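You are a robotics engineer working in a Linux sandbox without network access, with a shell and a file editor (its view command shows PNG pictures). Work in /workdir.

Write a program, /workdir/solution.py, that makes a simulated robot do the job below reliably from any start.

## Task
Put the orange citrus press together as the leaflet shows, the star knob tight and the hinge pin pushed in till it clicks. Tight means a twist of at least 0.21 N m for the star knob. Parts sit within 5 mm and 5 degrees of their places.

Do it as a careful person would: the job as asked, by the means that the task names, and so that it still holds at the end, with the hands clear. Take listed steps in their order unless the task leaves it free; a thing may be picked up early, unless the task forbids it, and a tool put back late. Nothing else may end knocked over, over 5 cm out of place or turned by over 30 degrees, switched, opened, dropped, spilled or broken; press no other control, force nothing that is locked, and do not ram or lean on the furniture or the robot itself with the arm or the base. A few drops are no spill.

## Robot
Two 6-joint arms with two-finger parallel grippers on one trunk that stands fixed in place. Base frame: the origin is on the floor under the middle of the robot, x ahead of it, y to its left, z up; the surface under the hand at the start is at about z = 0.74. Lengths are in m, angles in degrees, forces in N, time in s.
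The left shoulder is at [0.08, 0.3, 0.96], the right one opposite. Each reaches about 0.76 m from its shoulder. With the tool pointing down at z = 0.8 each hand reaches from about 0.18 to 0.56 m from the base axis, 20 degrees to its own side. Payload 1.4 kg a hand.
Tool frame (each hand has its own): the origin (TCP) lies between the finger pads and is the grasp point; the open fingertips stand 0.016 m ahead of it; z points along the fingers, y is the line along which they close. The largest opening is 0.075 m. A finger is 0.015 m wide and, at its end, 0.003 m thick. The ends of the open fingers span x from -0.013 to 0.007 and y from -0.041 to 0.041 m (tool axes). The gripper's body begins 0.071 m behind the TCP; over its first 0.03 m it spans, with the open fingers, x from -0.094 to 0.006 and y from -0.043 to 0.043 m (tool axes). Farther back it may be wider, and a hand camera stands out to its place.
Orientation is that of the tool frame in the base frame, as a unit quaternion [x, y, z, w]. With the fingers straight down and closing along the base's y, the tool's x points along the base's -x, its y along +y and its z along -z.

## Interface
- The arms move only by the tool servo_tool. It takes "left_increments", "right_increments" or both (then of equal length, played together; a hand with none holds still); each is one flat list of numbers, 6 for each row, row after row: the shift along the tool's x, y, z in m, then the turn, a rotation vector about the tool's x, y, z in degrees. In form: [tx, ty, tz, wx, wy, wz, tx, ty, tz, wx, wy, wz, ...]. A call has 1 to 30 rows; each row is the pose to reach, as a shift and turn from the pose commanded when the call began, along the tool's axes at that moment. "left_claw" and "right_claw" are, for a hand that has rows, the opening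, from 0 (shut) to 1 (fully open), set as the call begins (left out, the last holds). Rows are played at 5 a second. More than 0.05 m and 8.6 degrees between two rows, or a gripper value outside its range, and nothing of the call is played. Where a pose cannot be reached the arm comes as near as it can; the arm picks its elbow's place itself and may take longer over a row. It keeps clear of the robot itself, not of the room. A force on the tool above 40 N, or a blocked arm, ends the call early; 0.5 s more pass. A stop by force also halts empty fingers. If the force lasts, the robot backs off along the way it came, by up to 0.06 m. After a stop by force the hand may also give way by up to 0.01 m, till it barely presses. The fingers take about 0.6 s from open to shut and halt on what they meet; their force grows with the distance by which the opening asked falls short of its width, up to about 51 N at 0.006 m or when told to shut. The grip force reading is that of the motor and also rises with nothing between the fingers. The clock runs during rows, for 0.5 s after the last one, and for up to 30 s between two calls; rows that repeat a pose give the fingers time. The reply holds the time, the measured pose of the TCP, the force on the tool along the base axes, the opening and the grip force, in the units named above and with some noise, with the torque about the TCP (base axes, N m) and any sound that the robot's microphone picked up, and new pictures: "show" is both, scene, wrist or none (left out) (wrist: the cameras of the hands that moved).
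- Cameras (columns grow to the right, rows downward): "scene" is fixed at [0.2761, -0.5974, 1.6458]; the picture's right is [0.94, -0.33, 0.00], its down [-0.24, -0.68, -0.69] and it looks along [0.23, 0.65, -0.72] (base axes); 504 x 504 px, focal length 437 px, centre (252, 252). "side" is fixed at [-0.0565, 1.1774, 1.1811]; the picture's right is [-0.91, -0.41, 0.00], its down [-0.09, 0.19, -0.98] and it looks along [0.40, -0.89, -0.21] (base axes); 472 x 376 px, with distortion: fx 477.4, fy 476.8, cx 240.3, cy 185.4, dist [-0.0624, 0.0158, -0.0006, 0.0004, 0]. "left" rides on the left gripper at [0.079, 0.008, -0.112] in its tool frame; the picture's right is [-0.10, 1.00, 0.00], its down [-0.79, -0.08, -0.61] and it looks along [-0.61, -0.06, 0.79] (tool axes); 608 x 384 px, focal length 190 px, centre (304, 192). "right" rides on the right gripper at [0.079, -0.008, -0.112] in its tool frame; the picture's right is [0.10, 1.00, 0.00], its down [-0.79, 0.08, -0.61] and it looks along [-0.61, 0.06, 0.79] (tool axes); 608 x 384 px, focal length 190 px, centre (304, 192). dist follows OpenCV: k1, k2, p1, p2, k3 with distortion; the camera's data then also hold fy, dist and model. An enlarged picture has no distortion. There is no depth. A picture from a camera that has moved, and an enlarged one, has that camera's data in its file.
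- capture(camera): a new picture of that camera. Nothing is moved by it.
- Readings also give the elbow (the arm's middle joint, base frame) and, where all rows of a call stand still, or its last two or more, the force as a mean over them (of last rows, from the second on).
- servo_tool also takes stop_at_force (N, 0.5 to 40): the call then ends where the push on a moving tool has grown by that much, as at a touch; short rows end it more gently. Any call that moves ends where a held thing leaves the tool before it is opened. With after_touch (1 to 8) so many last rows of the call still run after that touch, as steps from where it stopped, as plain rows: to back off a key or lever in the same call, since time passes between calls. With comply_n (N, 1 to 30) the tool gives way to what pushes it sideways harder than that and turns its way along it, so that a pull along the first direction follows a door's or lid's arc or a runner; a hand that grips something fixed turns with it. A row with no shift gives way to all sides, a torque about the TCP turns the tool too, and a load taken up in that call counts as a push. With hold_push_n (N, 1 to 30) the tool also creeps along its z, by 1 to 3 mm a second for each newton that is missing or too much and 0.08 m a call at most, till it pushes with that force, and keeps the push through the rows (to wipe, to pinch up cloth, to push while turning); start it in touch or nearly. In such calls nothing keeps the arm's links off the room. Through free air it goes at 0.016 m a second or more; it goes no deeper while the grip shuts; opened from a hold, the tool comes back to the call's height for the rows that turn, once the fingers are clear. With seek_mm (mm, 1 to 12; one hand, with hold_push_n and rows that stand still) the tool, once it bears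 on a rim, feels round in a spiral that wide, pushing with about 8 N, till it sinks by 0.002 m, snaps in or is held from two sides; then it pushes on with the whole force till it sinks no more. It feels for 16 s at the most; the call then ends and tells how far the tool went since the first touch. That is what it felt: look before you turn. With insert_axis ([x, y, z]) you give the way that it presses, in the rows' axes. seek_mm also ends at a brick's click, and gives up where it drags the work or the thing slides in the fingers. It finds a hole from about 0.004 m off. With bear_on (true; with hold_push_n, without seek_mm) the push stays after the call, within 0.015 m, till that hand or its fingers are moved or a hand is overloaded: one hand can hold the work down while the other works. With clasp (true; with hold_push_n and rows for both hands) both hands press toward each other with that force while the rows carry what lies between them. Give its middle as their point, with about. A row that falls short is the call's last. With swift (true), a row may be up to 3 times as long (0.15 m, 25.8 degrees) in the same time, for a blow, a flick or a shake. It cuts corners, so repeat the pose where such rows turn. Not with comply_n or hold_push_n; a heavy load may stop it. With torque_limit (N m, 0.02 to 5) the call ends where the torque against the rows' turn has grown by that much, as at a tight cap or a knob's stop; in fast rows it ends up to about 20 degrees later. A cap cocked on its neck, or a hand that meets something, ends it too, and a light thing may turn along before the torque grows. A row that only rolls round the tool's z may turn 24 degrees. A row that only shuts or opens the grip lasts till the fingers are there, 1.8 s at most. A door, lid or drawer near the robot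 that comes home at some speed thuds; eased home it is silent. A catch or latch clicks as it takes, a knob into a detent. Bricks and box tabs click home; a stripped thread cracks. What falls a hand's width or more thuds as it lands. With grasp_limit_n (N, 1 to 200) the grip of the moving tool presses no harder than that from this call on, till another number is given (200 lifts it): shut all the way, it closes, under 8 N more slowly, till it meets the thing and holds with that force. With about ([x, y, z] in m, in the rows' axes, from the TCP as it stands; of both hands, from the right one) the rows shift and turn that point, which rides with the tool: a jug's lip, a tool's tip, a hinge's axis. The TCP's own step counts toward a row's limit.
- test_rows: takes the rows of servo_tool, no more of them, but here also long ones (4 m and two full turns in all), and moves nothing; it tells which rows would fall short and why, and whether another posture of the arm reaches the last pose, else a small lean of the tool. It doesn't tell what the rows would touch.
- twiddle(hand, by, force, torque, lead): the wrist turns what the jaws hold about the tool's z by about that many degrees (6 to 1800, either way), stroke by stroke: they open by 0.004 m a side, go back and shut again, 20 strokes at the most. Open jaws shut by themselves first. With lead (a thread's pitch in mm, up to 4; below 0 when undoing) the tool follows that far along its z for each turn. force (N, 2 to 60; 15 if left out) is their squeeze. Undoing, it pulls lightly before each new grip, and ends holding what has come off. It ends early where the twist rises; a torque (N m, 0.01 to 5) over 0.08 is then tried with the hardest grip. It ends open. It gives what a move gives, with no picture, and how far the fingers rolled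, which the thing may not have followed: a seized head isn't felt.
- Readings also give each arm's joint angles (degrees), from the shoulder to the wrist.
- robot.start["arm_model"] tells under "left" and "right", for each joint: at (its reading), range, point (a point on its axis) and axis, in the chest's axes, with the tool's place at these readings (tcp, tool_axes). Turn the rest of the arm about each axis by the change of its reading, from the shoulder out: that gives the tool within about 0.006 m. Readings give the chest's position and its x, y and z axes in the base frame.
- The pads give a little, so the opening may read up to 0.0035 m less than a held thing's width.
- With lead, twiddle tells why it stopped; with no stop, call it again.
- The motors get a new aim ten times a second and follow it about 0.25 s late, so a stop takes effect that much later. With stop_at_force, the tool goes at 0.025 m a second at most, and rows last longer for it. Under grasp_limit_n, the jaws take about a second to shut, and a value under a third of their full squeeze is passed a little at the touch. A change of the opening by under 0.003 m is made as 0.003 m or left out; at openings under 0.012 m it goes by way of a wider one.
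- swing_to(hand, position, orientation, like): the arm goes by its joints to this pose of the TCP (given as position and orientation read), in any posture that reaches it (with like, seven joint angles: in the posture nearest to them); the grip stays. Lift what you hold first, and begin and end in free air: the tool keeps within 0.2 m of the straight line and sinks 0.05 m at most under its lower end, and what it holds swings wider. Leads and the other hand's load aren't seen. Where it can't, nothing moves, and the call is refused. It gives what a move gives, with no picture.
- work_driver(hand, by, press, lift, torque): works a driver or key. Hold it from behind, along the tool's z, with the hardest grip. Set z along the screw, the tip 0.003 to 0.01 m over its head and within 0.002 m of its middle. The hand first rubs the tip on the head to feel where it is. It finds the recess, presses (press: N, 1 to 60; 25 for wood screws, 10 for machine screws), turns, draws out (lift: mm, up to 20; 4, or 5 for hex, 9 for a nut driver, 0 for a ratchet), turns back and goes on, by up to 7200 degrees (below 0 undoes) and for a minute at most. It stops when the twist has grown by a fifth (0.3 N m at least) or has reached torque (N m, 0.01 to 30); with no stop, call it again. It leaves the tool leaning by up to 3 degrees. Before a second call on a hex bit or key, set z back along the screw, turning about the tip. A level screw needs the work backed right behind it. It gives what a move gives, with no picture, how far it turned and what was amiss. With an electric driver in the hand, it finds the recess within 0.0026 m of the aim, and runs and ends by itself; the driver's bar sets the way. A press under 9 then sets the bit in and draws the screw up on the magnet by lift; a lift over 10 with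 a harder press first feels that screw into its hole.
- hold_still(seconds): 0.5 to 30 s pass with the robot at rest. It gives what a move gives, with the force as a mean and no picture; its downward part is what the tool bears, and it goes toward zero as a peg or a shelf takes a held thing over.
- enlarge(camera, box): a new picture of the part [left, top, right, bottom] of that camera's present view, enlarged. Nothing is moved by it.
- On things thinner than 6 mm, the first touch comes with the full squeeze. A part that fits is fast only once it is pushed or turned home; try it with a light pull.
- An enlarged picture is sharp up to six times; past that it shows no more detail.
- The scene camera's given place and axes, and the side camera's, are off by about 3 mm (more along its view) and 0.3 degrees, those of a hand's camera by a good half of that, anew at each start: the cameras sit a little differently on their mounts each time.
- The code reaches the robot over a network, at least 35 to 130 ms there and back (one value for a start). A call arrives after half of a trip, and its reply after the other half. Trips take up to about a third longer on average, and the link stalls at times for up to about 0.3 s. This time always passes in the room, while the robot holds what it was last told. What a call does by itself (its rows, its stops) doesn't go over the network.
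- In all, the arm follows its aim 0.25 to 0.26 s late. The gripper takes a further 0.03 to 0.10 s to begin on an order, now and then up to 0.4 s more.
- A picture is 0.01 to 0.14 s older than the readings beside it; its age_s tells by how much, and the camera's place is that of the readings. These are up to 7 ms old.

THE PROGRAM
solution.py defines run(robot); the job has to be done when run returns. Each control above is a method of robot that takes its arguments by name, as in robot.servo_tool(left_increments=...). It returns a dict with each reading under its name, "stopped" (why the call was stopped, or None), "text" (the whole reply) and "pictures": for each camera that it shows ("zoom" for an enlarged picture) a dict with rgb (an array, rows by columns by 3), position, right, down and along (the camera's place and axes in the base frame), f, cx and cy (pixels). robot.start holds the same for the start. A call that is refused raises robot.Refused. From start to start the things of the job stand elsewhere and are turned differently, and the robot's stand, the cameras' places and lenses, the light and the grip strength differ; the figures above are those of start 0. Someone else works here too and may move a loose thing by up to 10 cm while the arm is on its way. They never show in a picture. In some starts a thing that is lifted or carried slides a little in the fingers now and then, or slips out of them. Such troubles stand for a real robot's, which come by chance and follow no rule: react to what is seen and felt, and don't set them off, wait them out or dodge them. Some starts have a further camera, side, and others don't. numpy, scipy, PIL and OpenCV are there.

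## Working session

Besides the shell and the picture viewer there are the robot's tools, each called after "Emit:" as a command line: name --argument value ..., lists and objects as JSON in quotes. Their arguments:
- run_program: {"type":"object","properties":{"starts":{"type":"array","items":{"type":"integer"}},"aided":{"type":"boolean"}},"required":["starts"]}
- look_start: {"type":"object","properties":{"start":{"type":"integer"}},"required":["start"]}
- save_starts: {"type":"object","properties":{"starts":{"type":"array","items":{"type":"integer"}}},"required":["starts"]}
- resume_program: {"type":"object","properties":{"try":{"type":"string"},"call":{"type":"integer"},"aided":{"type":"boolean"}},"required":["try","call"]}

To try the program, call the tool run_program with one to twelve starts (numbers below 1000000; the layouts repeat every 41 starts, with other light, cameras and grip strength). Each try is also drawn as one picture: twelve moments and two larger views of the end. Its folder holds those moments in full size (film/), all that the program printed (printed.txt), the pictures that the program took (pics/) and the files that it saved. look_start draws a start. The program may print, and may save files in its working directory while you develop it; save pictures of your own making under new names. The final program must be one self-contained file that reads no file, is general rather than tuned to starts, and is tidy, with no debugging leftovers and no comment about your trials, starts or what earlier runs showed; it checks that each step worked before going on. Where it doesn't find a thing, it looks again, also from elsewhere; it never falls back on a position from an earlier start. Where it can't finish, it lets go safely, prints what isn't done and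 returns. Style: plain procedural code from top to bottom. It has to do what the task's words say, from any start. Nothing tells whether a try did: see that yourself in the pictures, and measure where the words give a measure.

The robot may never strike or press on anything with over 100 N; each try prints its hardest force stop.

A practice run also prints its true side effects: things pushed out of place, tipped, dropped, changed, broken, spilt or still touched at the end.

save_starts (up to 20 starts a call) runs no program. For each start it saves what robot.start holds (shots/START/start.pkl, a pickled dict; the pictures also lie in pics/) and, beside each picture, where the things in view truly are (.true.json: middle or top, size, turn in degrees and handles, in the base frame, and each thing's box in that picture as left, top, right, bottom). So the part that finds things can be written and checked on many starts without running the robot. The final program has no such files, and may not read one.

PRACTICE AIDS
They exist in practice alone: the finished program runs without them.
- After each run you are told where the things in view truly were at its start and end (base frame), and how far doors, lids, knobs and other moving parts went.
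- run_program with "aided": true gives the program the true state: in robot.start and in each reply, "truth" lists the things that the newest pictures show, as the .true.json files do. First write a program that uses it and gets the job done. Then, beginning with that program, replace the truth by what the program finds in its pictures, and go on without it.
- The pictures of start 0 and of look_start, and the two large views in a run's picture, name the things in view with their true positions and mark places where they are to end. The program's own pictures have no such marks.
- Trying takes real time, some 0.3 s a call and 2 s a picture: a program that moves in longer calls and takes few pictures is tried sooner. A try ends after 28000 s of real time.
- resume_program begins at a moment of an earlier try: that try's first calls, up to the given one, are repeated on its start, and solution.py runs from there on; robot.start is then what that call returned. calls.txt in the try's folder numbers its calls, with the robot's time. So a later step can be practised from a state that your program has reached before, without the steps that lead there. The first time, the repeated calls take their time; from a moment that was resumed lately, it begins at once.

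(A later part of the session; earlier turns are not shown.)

Emit:
run_program --starts '[505,506,507,509,511,512,514,516,518,520,523,526]'

```text
start 505: the program ran to its end; ended at 766 s after 521 calls; force stops 0; side effects: none; picture: runs/041_start505/film.png
truly, at the start (base frame, m): citrus press stand middle [0.47, 0.166, 0.85], turned -17.0 degrees; ring arm middle [0.426, -0.053, 0.767], turned -93.0 degrees; juice funnel middle [0.608, -0.286, 0.769], turned -167.0 degrees; reamer cone middle [0.461, -0.279, 0.769], turned 170.0 degrees; fork head middle [0.335, 0.013, 0.767], turned -93.0 degrees; press lever middle [0.588, -0.08, 0.786], turned -66.0 degrees; star knob middle [0.308, -0.271, 0.76], turned 115.0 degrees; hinge pin middle [0.325, -0.074, 0.759], turned -93.0 degrees; parts board middle [0.438, -0.125, 0.744], turned -93.0 degrees; vent cap middle [0.47, -0.375, 0.75], turned -90.0 degrees; dried pineapple packet middle [0.35, 0.305, 0.753], turned -82.0 degrees; candied ginger tin middle [0.46, 0.308, 0.753], turned -105.0 degrees; drying tray middle [0.372, -0.54, 0.756], turned -90.0 degrees; filler cap middle [0.33, 0.39, 0.749], turned -90.0 degrees; chard marker middle [0.415, 0.425, 0.775], turned -90.0 degrees; berry bar middle [0.565, 0.3, 0.75], turned -96.0 degrees
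truly, at the end (base frame, m): citrus press stand middle [0.358, 0.174, 0.85], turned 1.0 degrees; ring arm middle [0.358, 0.173, 0.87], turned 1.0 degrees; juice funnel middle [0.385, 0.173, 0.857], turned -128.0 degrees; reamer cone middle [0.386, 0.174, 0.887], turned -86.0 degrees; fork head middle [0.312, 0.173, 0.93], turned 1.0 degrees; press lever middle [0.419, 0.174, 0.906], turned 0.0 degrees; star knob middle [0.3, 0.172, 0.959], turned 95.0 degrees; hinge pin middle [0.33, 0.165, 0.933], turned 1.0 degrees; level float middle [0.325, 0.465, 0.781], turned -90.0 degrees; filler cap middle [0.33, 0.39, 0.749], turned -90.0 degrees

start 506: the program ran to its end; ended at 889 s after 669 calls; force stops 0; side effects: none; picture: runs/041_start506/film.png
truly, at the start (base frame, m): citrus press stand middle [0.288, 0.218, 0.85], turned 157.0 degrees; ring arm middle [0.319, -0.02, 0.767], turned -91.0 degrees; juice funnel middle [0.474, -0.205, 0.774], turned 87.0 degrees; reamer cone middle [0.246, -0.215, 0.769], turned -158.0 degrees; fork head middle [0.225, 0.043, 0.767], turned -91.0 degrees; press lever middle [0.433, -0.039, 0.786], turned -91.0 degrees; star knob middle [0.217, -0.089, 0.76], turned -167.0 degrees; hinge pin middle [0.218, -0.044, 0.759], turned -91.0 degrees; parts board middle [0.332, -0.092, 0.744], turned -91.0 degrees; dried pineapple packet middle [0.25, 0.355, 0.753], turned -82.0 degrees; candied ginger tin middle [0.36, 0.358, 0.753], turned -105.0 degrees; berry bar middle [0.465, 0.35, 0.75], turned -96.0 degrees; vent cap middle [0.37, -0.325, 0.75], turned -90.0 degrees; lamp post middle [0.481, 0.448, 0.835], turned -90.0 degrees; filler cap middle [0.23, 0.44, 0.749], turned -90.0 degrees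; chard marker middle [0.315, 0.475, 0.775], turned -90.0 degrees
truly, at the end (base frame, m): citrus press stand middle [0.312, 0.205, 0.85], turned 1.0 degrees; ring arm middle [0.313, 0.205, 0.87], turned 1.0 degrees; juice funnel middle [0.339, 0.204, 0.857], turned 161.0 degrees; reamer cone middle [0.341, 0.204, 0.887], turned -105.0 degrees; fork head middle [0.267, 0.205, 0.93], turned 1.0 degrees; press lever middle [0.374, 0.204, 0.906], turned 0.0 degrees; star knob middle [0.254, 0.204, 0.959], turned -80.0 degrees; hinge pin middle [0.284, 0.197, 0.933], turned 1.0 degrees; level float middle [0.225, 0.515, 0.781], turned -90.0 degrees; filler cap middle [0.23, 0.44, 0.749], turned -90.0 degrees; drying tray middle [0.272, -0.49, 0.756], turned -90.0 degrees; dried pineapple packet middle [0.25, 0.355, 0.753], turned -82.0 degrees; chard marker middle [0.315, 0.475, 0.775], turned -90.0 degrees

start 507: the program ran to its end; ended at 734 s after 486 calls; force stops 0; side effects: none; picture: runs/041_start507/film.png
truly, at the start (base frame, m): citrus press stand middle [0.457, 0.265, 0.85], turned -100.0 degrees; ring arm middle [0.395, 0.031, 0.767], turned -90.0 degrees; juice funnel middle [0.538, -0.246, 0.769], turned -132.0 degrees; reamer cone middle [0.38, -0.13, 0.769], turned -90.0 degrees; fork head middle [0.3, 0.093, 0.767], turned -90.0 degrees; press lever middle [0.549, 0.015, 0.786], turned -106.0 degrees; star knob middle [0.294, -0.129, 0.76], turned -111.0 degrees; hinge pin middle [0.295, 0.005, 0.759], turned -90.0 degrees; parts board middle [0.41, -0.04, 0.744], turned -90.0 degrees; dried pineapple packet middle [0.3, 0.405, 0.753], turned -82.0 degrees; candied ginger tin middle [0.41, 0.408, 0.753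], turned -105.0 degrees; vent cap middle [0.42, -0.275, 0.75], turned -90.0 degrees; filler cap middle [0.28, 0.49, 0.749], turned -90.0 degrees; berry bar middle [0.515, 0.4, 0.75], turned -96.0 degrees; chard marker middle [0.365, 0.525, 0.775], turned -90.0 degrees; kale marker middle [0.415, 0.525, 0.775], turned -90.0 degrees
truly, at the end (base frame, m): citrus press stand middle [0.358, 0.255, 0.85], turned -2.0 degrees; ring arm middle [0.359, 0.255, 0.87], turned -2.0 degrees; juice funnel middle [0.385, 0.255, 0.857], turned -71.0 degrees; reamer cone middle [0.386, 0.255, 0.887], turned -32.0 degrees; fork head middle [0.313, 0.257, 0.93], turned -2.0 degrees; press lever middle [0.42, 0.253, 0.906], turned -2.0 degrees; star knob middle [0.3, 0.257, 0.959], turned -70.0 degrees; hinge pin middle [0.33, 0.248, 0.933], turned -2.0 degrees; filler cap middle [0.28, 0.49, 0.749], turned -90.0 degrees; level float middle [0.275, 0.565, 0.781], turned -90.0 degrees; dried pineapple packet middle [0.3, 0.405, 0.753], turned -82.0 degrees; drying tray middle [0.322, -0.44, 0.756], turned -90.0 degrees

start 509: the program ran to its end; ended at 699 s after 499 calls; force stops 0; side effects: none; picture: runs/041_start509/film.png
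truly, at the start (base frame, m): citrus press stand middle [0.442, 0.313, 0.85], turned 166.0 degrees; ring arm middle [0.358, 0.101, 0.767], turned -88.0 degrees; juice funnel middle [0.535, -0.177, 0.769], turned 39.0 degrees; reamer cone middle [0.295, -0.146, 0.769], turned 130.0 degrees; fork head middle [0.261, 0.159, 0.767], turned -88.0 degrees; press lever middle [0.479, 0.034, 0.786], turned -85.0 degrees; star knob middle [0.406, -0.059, 0.76], turned 176.0 degrees; hinge pin middle [0.259, 0.072, 0.759], turned -88.0 degrees; drying tray middle [0.322, -0.39, 0.756], turned -90.0 degrees; dried pineapple packet middle [0.3, 0.455, 0.753], turned -82.0 degrees; candied ginger tin middle [0.41, 0.458, 0.753], turned -105.0 degrees; vent cap middle [0.42, -0.225, 0.75], turned -90.0 degrees; drying tray middle [0.517, -0.39, 0.756], turned -90.0 degrees; berry bar middle [0.515, 0.45, 0.75], turned -96.0 degrees; dryer lid middle [0.318, -0.66, 0.758], turned -90.0 degrees; filler cap middle [0.28, 0.54, 0.749], turned -90.0 degrees
truly, at the end (base frame, m): citrus press stand middle [0.347, 0.324, 0.85], turned 0.0 degrees; ring arm middle [0.348, 0.324, 0.87], turned 0.0 degrees; juice funnel middle [0.375, 0.325, 0.857], turned 138.0 degrees; reamer cone middle [0.377, 0.325, 0.887], turned -89.0 degrees; fork head middle [0.302, 0.324, 0.93], turned 0.0 degrees; press lever middle [0.409, 0.325, 0.906], turned 1.0 degrees; star knob middle [0.289, 0.324, 0.959], turned 69.0 degrees; hinge pin middle [0.319, 0.317, 0.933], turned 0.0 degrees; filler cap middle [0.28, 0.54, 0.749], turned -90.0 degrees; dried pineapple packet middle [0.3, 0.455, 0.753], turned -82.0 degrees; level float middle [0.275, 0.615, 0.781], turned -90.0 degrees

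start 511: the program ran to its end; ended at 813 s after 494 calls; force stops 0; side effects: none; picture: runs/041_start511/film.png
truly, at the start (base frame, m): citrus press stand middle [0.424, 0.31, 0.85], turned 28.0 degrees; ring arm middle [0.431, 0.074, 0.767], turned -87.0 degrees; juice funnel middle [0.613, -0.19, 0.769], turned 13.0 degrees; reamer cone middle [0.364, -0.152, 0.769], turned -81.0 degrees; fork head middle [0.333, 0.131, 0.767], turned -87.0 degrees; press lever middle [0.547, 0.064, 0.786], turned -87.0 degrees; star knob middle [0.5, -0.159, 0.76], turned -106.0 degrees; hinge pin middle [0.333, 0.043, 0.759], turned -87.0 degrees; drying tray middle [0.372, -0.39, 0.756], turned -90.0 degrees; dried pineapple packet middle [0.35, 0.455, 0.753], turned -82.0 degrees; dryer lid middle [0.368, -0.66, 0.758], turned -90.0 degrees; parts board middle [0.45, 0.004, 0.744], turned -87.0 degrees; vent cap middle [0.47, -0.225, 0.75], turned -90.0 degrees; candied ginger tin middle [0.46, 0.458, 0.753], turned -105.0 degrees; drying tray middle [0.567, -0.39, 0.756], turned -90.0 degrees; filler cap middle [0.33, 0.54, 0.749], turned -90.0 degrees
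truly, at the end (base frame, m): citrus press stand middle [0.357, 0.301, 0.85], turned 0.0 degrees; ring arm middle [0.358, 0.301, 0.87], turned 0.0 degrees; juice funnel middle [0.384, 0.302, 0.857], turned 39.0 degrees; reamer cone middle [0.385, 0.302, 0.887], turned -47.0 degrees; fork head middle [0.311, 0.301, 0.93], turned 0.0 degrees; press lever middle [0.419, 0.3, 0.906], turned -1.0 degrees; star knob middle [0.299, 0.301, 0.959], turned -168.0 degrees; hinge pin middle [0.329, 0.293, 0.933], turned 0.0 degrees

start 512: the program ran to its end; ended at 777 s after 506 calls; force stops 0; side effects: none; picture: runs/041_start512/film.png
truly, at the start (base frame, m): citrus press stand middle [0.467, 0.223, 0.85], turned -87.0 degrees; ring arm middle [0.502, -0.016, 0.767], turned -96.0 degrees; juice funnel middle [0.646, -0.202, 0.774], turned 170.0 degrees; reamer cone middle [0.454, -0.204, 0.769], turned 82.0 degrees; fork head middle [0.414, 0.055, 0.767], turned -96.0 degrees; press lever middle [0.651, 0.073, 0.786], turned 87.0 degrees; star knob middle [0.357, -0.182, 0.76], turned 87.0 degrees; hinge pin middle [0.4, -0.032, 0.759], turned -96.0 degrees; parts board middle [0.509, -0.089, 0.744], turned -96.0 degrees; dried pineapple packet middle [0.4, 0.355, 0.753], turned -82.0 degrees; vent cap middle [0.52, -0.325, 0.75], turned -90.0 degrees; candied ginger tin middle [0.51, 0.358, 0.753], turned -105.0 degrees; filler cap middle [0.38, 0.44, 0.749], turned -90.0 degrees; chard marker middle [0.465, 0.475, 0.775], turned -90.0 degrees; berry bar middle [0.615, 0.35, 0.75], turned -96.0 degrees
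truly, at the end (base frame, m): citrus press stand middle [0.409, 0.226, 0.85], turned 0.0 degrees; ring arm middle [0.41, 0.226, 0.87], turned 0.0 degrees; juice funnel middle [0.435, 0.225, 0.857], turned -148.0 degrees; reamer cone middle [0.437, 0.224, 0.887], turned 120.0 degrees; fork head middle [0.363, 0.226, 0.93], turned 0.0 degrees; press lever middle [0.47, 0.225, 0.906], turned 0.0 degrees; star knob middle [0.351, 0.226, 0.959], turned 169.0 degrees; hinge pin middle [0.381, 0.218, 0.933], turned 0.0 degrees

start 514: the program ran to its end; ended at 837 s after 585 calls; force stops 0; side effects: none; picture: runs/041_start514/film.png
truly, at the start (base frame, m): citrus press stand middle [0.484, 0.227, 0.85], turned 159.0 degrees; ring arm middle [0.441, 0.001, 0.767], turned -90.0 degrees; juice funnel middle [0.545, -0.19, 0.774], turned -90.0 degrees; reamer cone middle [0.419, -0.194, 0.769], turned 112.0 degrees; fork head middle [0.346, 0.063, 0.767], turned -90.0 degrees; press lever middle [0.556, -0.015, 0.786], turned -90.0 degrees; star knob middle [0.306, -0.186, 0.76], turned 98.0 degrees; hinge pin middle [0.341, -0.025, 0.759], turned -90.0 degrees; parts board middle [0.456, -0.07, 0.744], turned -90.0 degrees; dried pineapple packet middle [0.35, 0.355, 0.753], turned -82.0 degrees; candied ginger tin middle [0.46, 0.358, 0.753], turned -105.0 degrees; vent cap middle [0.47, -0.325, 0.75], turned -90.0 degrees; filler cap middle [0.33, 0.44, 0.749], turned -90.0 degrees; chard marker middle [0.415, 0.475, 0.775], turned -90.0 degrees; berry bar middle [0.565, 0.35, 0.75], turned -96.0 degrees; kale marker middle [0.465, 0.475, 0.775], turned -90.0 degrees
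truly, at the end (base frame, m): citrus press stand middle [0.367, 0.221, 0.85], turned 1.0 degrees; ring arm middle [0.367, 0.221, 0.87], turned 1.0 degrees; juice funnel middle [0.393, 0.222, 0.857], turned -55.0 degrees; reamer cone middle [0.395, 0.223, 0.887], turned 151.0 degrees; fork head middle [0.321, 0.22, 0.93], turned 1.0 degrees; press lever middle [0.428, 0.221, 0.906], turned 1.0 degrees; star knob middle [0.309, 0.22, 0.959], turned 146.0 degrees; hinge pin middle [0.339, 0.213, 0.933], turned 1.0 degrees; level float middle [0.325, 0.515, 0.781], turned -90.0 degrees

start 516: the program ran to its end; ended at 779 s after 509 calls; force stops 0; side effects: none; picture: runs/041_start516/film.png
truly, at the start (base frame, m): citrus press stand middle [0.322, 0.164, 0.85], turned 103.0 degrees; ring arm middle [0.338, -0.077, 0.767], turned 91.0 degrees; juice funnel middle [0.513, -0.278, 0.774], turned -151.0 degrees; reamer cone middle [0.334, -0.287, 0.769], turned 7.0 degrees; fork head middle [0.248, -0.023, 0.767], turned -88.0 degrees; press lever middle [0.511, -0.023, 0.786], turned -91.0 degrees; star knob middle [0.222, -0.243, 0.76], turned -166.0 degrees; hinge pin middle [0.246, -0.111, 0.759], turned -88.0 degrees; parts board middle [0.363, -0.152, 0.744], turned -88.0 degrees; vent cap middle [0.37, -0.375, 0.75], turned -90.0 degrees; dried pineapple packet middle [0.25, 0.305, 0.753], turned -82.0 degrees; candied ginger tin middle [0.36, 0.308, 0.753], turned -105.0 degrees; berry bar middle [0.465, 0.3, 0.75], turned -96.0 degrees; filler cap middle [0.23, 0.39, 0.749], turned -90.0 degrees; chard marker middle [0.315, 0.425, 0.775], turned -90.0 degrees; lamp post middle [0.481, 0.398, 0.835], turned -90.0 degrees
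truly, at the end (base frame, m): citrus press stand middle [0.323, 0.146, 0.85], turned 0.0 degrees; ring arm middle [0.324, 0.146, 0.87], turned 0.0 degrees; juice funnel middle [0.351, 0.147, 0.857], turned -108.0 degrees; reamer cone middle [0.353, 0.148, 0.887], turned 14.0 degrees; fork head middle [0.278, 0.146, 0.93], turned 0.0 degrees; press lever middle [0.385, 0.145, 0.906], turned 0.0 degrees; star knob middle [0.265, 0.146, 0.959], turned -92.0 degrees; hinge pin middle [0.296, 0.138, 0.933], turned 0.0 degrees; level float middle [0.225, 0.465, 0.781], turned -90.0 degrees; filler cap middle [0.23, 0.39, 0.749], turned -90.0 degrees; drying tray middle [0.272, -0.54, 0.756], turned -90.0 degrees; dried pineapple packet middle [0.25, 0.305, 0.753], turned -82.0 degrees; chard marker middle [0.315, 0.425, 0.775], turned -90.0 degrees; garden deck middle [0.245, 0.7, 0.751], turned -90.0 degrees

start 518: the program ran to its end; ended at 862 s after 565 calls; force stops 0; side effects: none; picture: runs/041_start518/film.png
truly, at the start (base frame, m): citrus press stand middle [0.486, 0.272, 0.85], turned 13.0 degrees; ring arm middle [0.481, 0.018, 0.767], turned -88.0 degrees; juice funnel middle [0.593, -0.169, 0.774], turned -88.0 degrees; reamer cone middle [0.394, -0.197, 0.769], turned -61.0 degrees; fork head middle [0.383, 0.076, 0.767], turned -88.0 degrees; press lever middle [0.633, 0.02, 0.786], turned -118.0 degrees; star knob middle [0.39, -0.065, 0.76], turned 169.0 degrees; hinge pin middle [0.382, -0.012, 0.759], turned -88.0 degrees; drying tray middle [0.422, -0.44, 0.756], turned -90.0 degrees; dried pineapple packet middle [0.4, 0.405, 0.753], turned -82.0 degrees; candied ginger tin middle [0.51, 0.408, 0.753], turned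 -105.0 degrees; vent cap middle [0.52, -0.275, 0.75], turned -90.0 degrees; filler cap middle [0.38, 0.49, 0.749], turned -90.0 degrees; dryer lid middle [0.418, -0.71, 0.758], turned -90.0 degrees; parts board middle [0.498, -0.052, 0.744], turned -88.0 degrees; chard marker middle [0.465, 0.525, 0.775], turned -90.0 degrees
truly, at the end (base frame, m): citrus press stand middle [0.411, 0.267, 0.85], turned -1.0 degrees; ring arm middle [0.412, 0.268, 0.87], turned -1.0 degrees; juice funnel middle [0.437, 0.267, 0.857], turned 4.0 degrees; reamer cone middle [0.439, 0.267, 0.887], turned -18.0 degrees; fork head middle [0.365, 0.268, 0.93], turned -1.0 degrees; press lever middle [0.472, 0.266, 0.906], turned -1.0 degrees; star knob middle [0.353, 0.268, 0.959], turned -126.0 degrees; hinge pin middle [0.383, 0.26, 0.933], turned -1.0 degrees

start 520: the program ran to its end; ended at 839 s after 520 calls; force stops 0; side effects: none; picture: runs/041_start520/film.png
truly, at the start (base frame, m): citrus press stand middle [0.531, 0.226, 0.85], turned -15.0 degrees; ring arm middle [0.48, -0.017, 0.767], turned -88.0 degrees; juice funnel middle [0.674, -0.213, 0.769], turned -119.0 degrees; reamer cone middle [0.412, -0.249, 0.769], turned -179.0 degrees; fork head middle [0.383, 0.042, 0.767], turned -88.0 degrees; press lever middle [0.649, -0.013, 0.785], turned 117.0 degrees; star knob middle [0.49, -0.254, 0.76], turned -42.0 degrees; hinge pin middle [0.381, -0.046, 0.759], turned -88.0 degrees; parts board middle [0.497, -0.087, 0.744], turned -88.0 degrees; vent cap middle [0.52, -0.325, 0.75], turned -90.0 degrees; dried pineapple packet middle [0.4, 0.355, 0.753], turned -82.0 degrees
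truly, at the end (base frame, m): citrus press stand middle [0.399, 0.222, 0.85], turned 1.0 degrees; ring arm middle [0.4, 0.223, 0.87], turned 1.0 degrees; juice funnel middle [0.426, 0.224, 0.857], turned -61.0 degrees; reamer cone middle [0.427, 0.226, 0.887], turned -75.0 degrees; fork head middle [0.354, 0.222, 0.93], turned 1.0 degrees; press lever middle [0.461, 0.223, 0.906], turned 0.0 degrees; star knob middle [0.341, 0.222, 0.959], turned 169.0 degrees; hinge pin middle [0.372, 0.214, 0.933], turned 1.0 degrees

start 523: the program ran to its end; ended at 1290 s after 877 calls; force stops 1, the hardest at 40 N; side effects: none; picture: runs/041_start523/film.png
truly, at the start (base frame, m): citrus press stand middle [0.473, 0.238, 0.85], turned 9.0 degrees; ring arm middle [0.484, -0.034, 0.767], turned -88.0 degrees; juice funnel middle [0.662, -0.256, 0.769], turned 6.0 degrees; reamer cone middle [0.408, -0.22, 0.769], turned 24.0 degrees; fork head middle [0.384, 0.052, 0.767], turned -87.0 degrees; press lever middle [0.644, 0.012, 0.786], turned 85.0 degrees; star knob middle [0.448, 0.14, 0.751], turned -122.0 degrees; hinge pin middle [0.384, -0.036, 0.759], turned -87.0 degrees; drying tray middle [0.422, -0.49, 0.756], turned -90.0 degrees; vent cap middle [0.52, -0.325, 0.75], turned -90.0 degrees; dried pineapple packet middle [0.4, 0.355, 0.753], turned -82.0 degrees; drying tray middle [0.617, -0.49, 0.756], turned -90.0 degrees; dryer lid middle [0.418, -0.76, 0.758], turned -90.0 degrees; parts board middle [0.501, -0.076, 0.744], turned -87.0 degrees; filler cap middle [0.38, 0.44, 0.749], turned -90.0 degrees
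truly, at the end (base frame, m): citrus press stand middle [0.405, 0.231, 0.85], turned -1.0 degrees; ring arm middle [0.406, 0.23, 0.87], turned -1.0 degrees; juice funnel middle [0.432, 0.229, 0.857], turned 50.0 degrees; reamer cone middle [0.432, 0.23, 0.887], turned 134.0 degrees; fork head middle [0.359, 0.232, 0.93], turned -1.0 degrees; press lever middle [0.644, 0.012, 0.786], turned 85.0 degrees; star knob middle [0.356, 0.028, 0.763], turned -119.0 degrees; hinge pin middle [0.384, -0.036, 0.759], turned -87.0 degrees
Not done: star knob, lever, hinge pin. the star knob does not catch on its thread

start 526: the program ran to its end; ended at 882 s after 562 calls; force stops 0; side effects: none; picture: runs/041_start526/film.png
truly, at the start (base frame, m): citrus press stand middle [0.404, 0.216, 0.85], turned -149.0 degrees; ring arm middle [0.432, -0.008, 0.767], turned -89.0 degrees; juice funnel middle [0.539, -0.199, 0.774], turned -89.0 degrees; reamer cone middle [0.32, -0.222, 0.769], turned -77.0 degrees; fork head middle [0.336, 0.052, 0.767], turned -89.0 degrees; press lever middle [0.622, -0.016, 0.775], turned -98.0 degrees; star knob middle [0.285, -0.139, 0.754], turned 43.0 degrees; hinge pin middle [0.332, -0.036, 0.759], turned -89.0 degrees; parts board middle [0.448, -0.079, 0.744], turned -89.0 degrees; dried pineapple packet middle [0.35, 0.355, 0.753], turned -82.0 degrees; vent cap middle [0.47, -0.325, 0.75], turned -90.0 degrees; candied ginger tin middle [0.46, 0.358, 0.753], turned -105.0 degrees; filler cap middle [0.33, 0.44, 0.749], turned -90.0 degrees; chard marker middle [0.415, 0.475, 0.775], turned -90.0 degrees; berry bar middle [0.565, 0.35, 0.75], turned -96.0 degrees; kale marker middle [0.465, 0.475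, 0.775], turned -90.0 degrees
truly, at the end (base frame, m): citrus press stand middle [0.357, 0.213, 0.85], turned -1.0 degrees; ring arm middle [0.358, 0.213, 0.87], turned -1.0 degrees; juice funnel middle [0.384, 0.212, 0.857], turned -34.0 degrees; reamer cone middle [0.387, 0.211, 0.887], turned -32.0 degrees; fork head middle [0.311, 0.214, 0.93], turned -1.0 degrees; press lever middle [0.418, 0.211, 0.906], turned -1.0 degrees; star knob middle [0.299, 0.214, 0.959], turned -77.0 degrees; hinge pin middle [0.329, 0.206, 0.933], turned -1.0 degrees; level float middle [0.325, 0.515, 0.781], turned -90.0 degrees
```

```bash
cd /workdir; ./brief.sh 041 523; ls -d 041_start523* runs/041_start523* 2>/dev/null; cat lg.sh; cat brief.sh
```

```text
== 041_start523
(l stand 10)26 (l ring 30)54 (r funnel 65)90 ~ (l cone 40)147 (l head 0)181 (l knob 150)210 !!star knob lost look_below(left)223 (l knob 30)225 v234 (l knob 0)242 s s s s !!star knob does not catch on its thread find_in_hand(l knob)315 put_aside(l knob)316 TROUBLE there is no room to put the star knob down find_in_hand(l knob)318 s s s s !!star knob does not catch on its thread find_in_hand(l knob)395 put_aside(l knob)396 TROUBLE there is no room to put the star knob down find_in_hand(l knob)398 s s s s !!star knob does not catch on its thread find_in_hand(l knob)458 put_aside(l knob)459 TROUBLE there is no room to put the star knob down find_in_hand(l knob)461 s s s s !!star knob does not catch on its thread find_in_hand(l knob)530 put_aside(l knob)531 TROUBLE there is no room to put the star knob down find_in_hand(l knob)533 s s s s !!star knob does not catch on its thread find_in_hand(l knob)592 put_aside(l knob)593 TROUBLE there is no room to put the star knob down find_in_hand(l knob)595 s s s s !!star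 knob does not catch on its thread find_in_hand(l knob)667 put_aside(l knob)66

runs/041_start523
#!/bin/bash
# lg.sh RUN FROM TO : compact log between calls
python3 - "$@" <<'P'
import sys,re
run,a,b=sys.argv[1],int(sys.argv[2]),int(sys.argv[3]); c=0; L=open(f'/workdir/runs/{run}/log.txt').read().split('\n'); fits={}; sm=0
for l in L:
    m=re.search(r'#(\d+)',l)
    if m: c=int(m[1])
    if not a<=c<=b: continue
    l=re.sub(r' +',' ',l).replace('[ ','[').replace('stopped in row','STOP').strip()
    if re.match(r'm\d+ ',l):
        fits[l.split()[0]]=l
        if ' NO ' in l: print(' '.join(l.split()[:10]))
        continue
    if l.startswith('learn'):
        f=fits.get(l.split()[1],'').split(' d[')[0].split(); l=' '.join(f[:2]+f[3:4]+f[5:7]+l.split()[2:])
        if len(sys.argv)>4: l=re.sub(r'err \[.*\] ','',l)
    if re.match(r'#\d+ s . n[12] off',l) and len(sys.argv)>4: continue
    print(l[:130])
P
#!/bin/bash
# brief.sh RUNNO [starts]: troubles and ends
r=$1; shift
for d in $(if [ $# = 0 ]; then ls -d /workdir/runs/${r}_*; else for s in "$@"; do echo /workdir/runs/${r}_start$s; done; fi); do echo "== $(basename $d)"; grep -v '^  ' $d/log.txt | grep -v '^next_step\|^sits_right\|^line_up\|^lower\|^find(\|^bring\|^slide_in\|^leave\|^move_stand\|^recover\|^survey\|^start_thr' | sed 's/(left /(l /;s/(right /(r /;s/ \.//g;s/^feel_in.*/~/;s/^sway_in.*/s/;s/^take//;s/ w[0-9]*)/)/;s/^put_down.*#/v/;s/ lean/ /;s/TROUBLE the /!!/;s/ is not where it was/ lost/;s/^tighten.*#/tight/;s/) #/)/' | tr '\n' ' ' | cut -c1-1100; echo; done
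```

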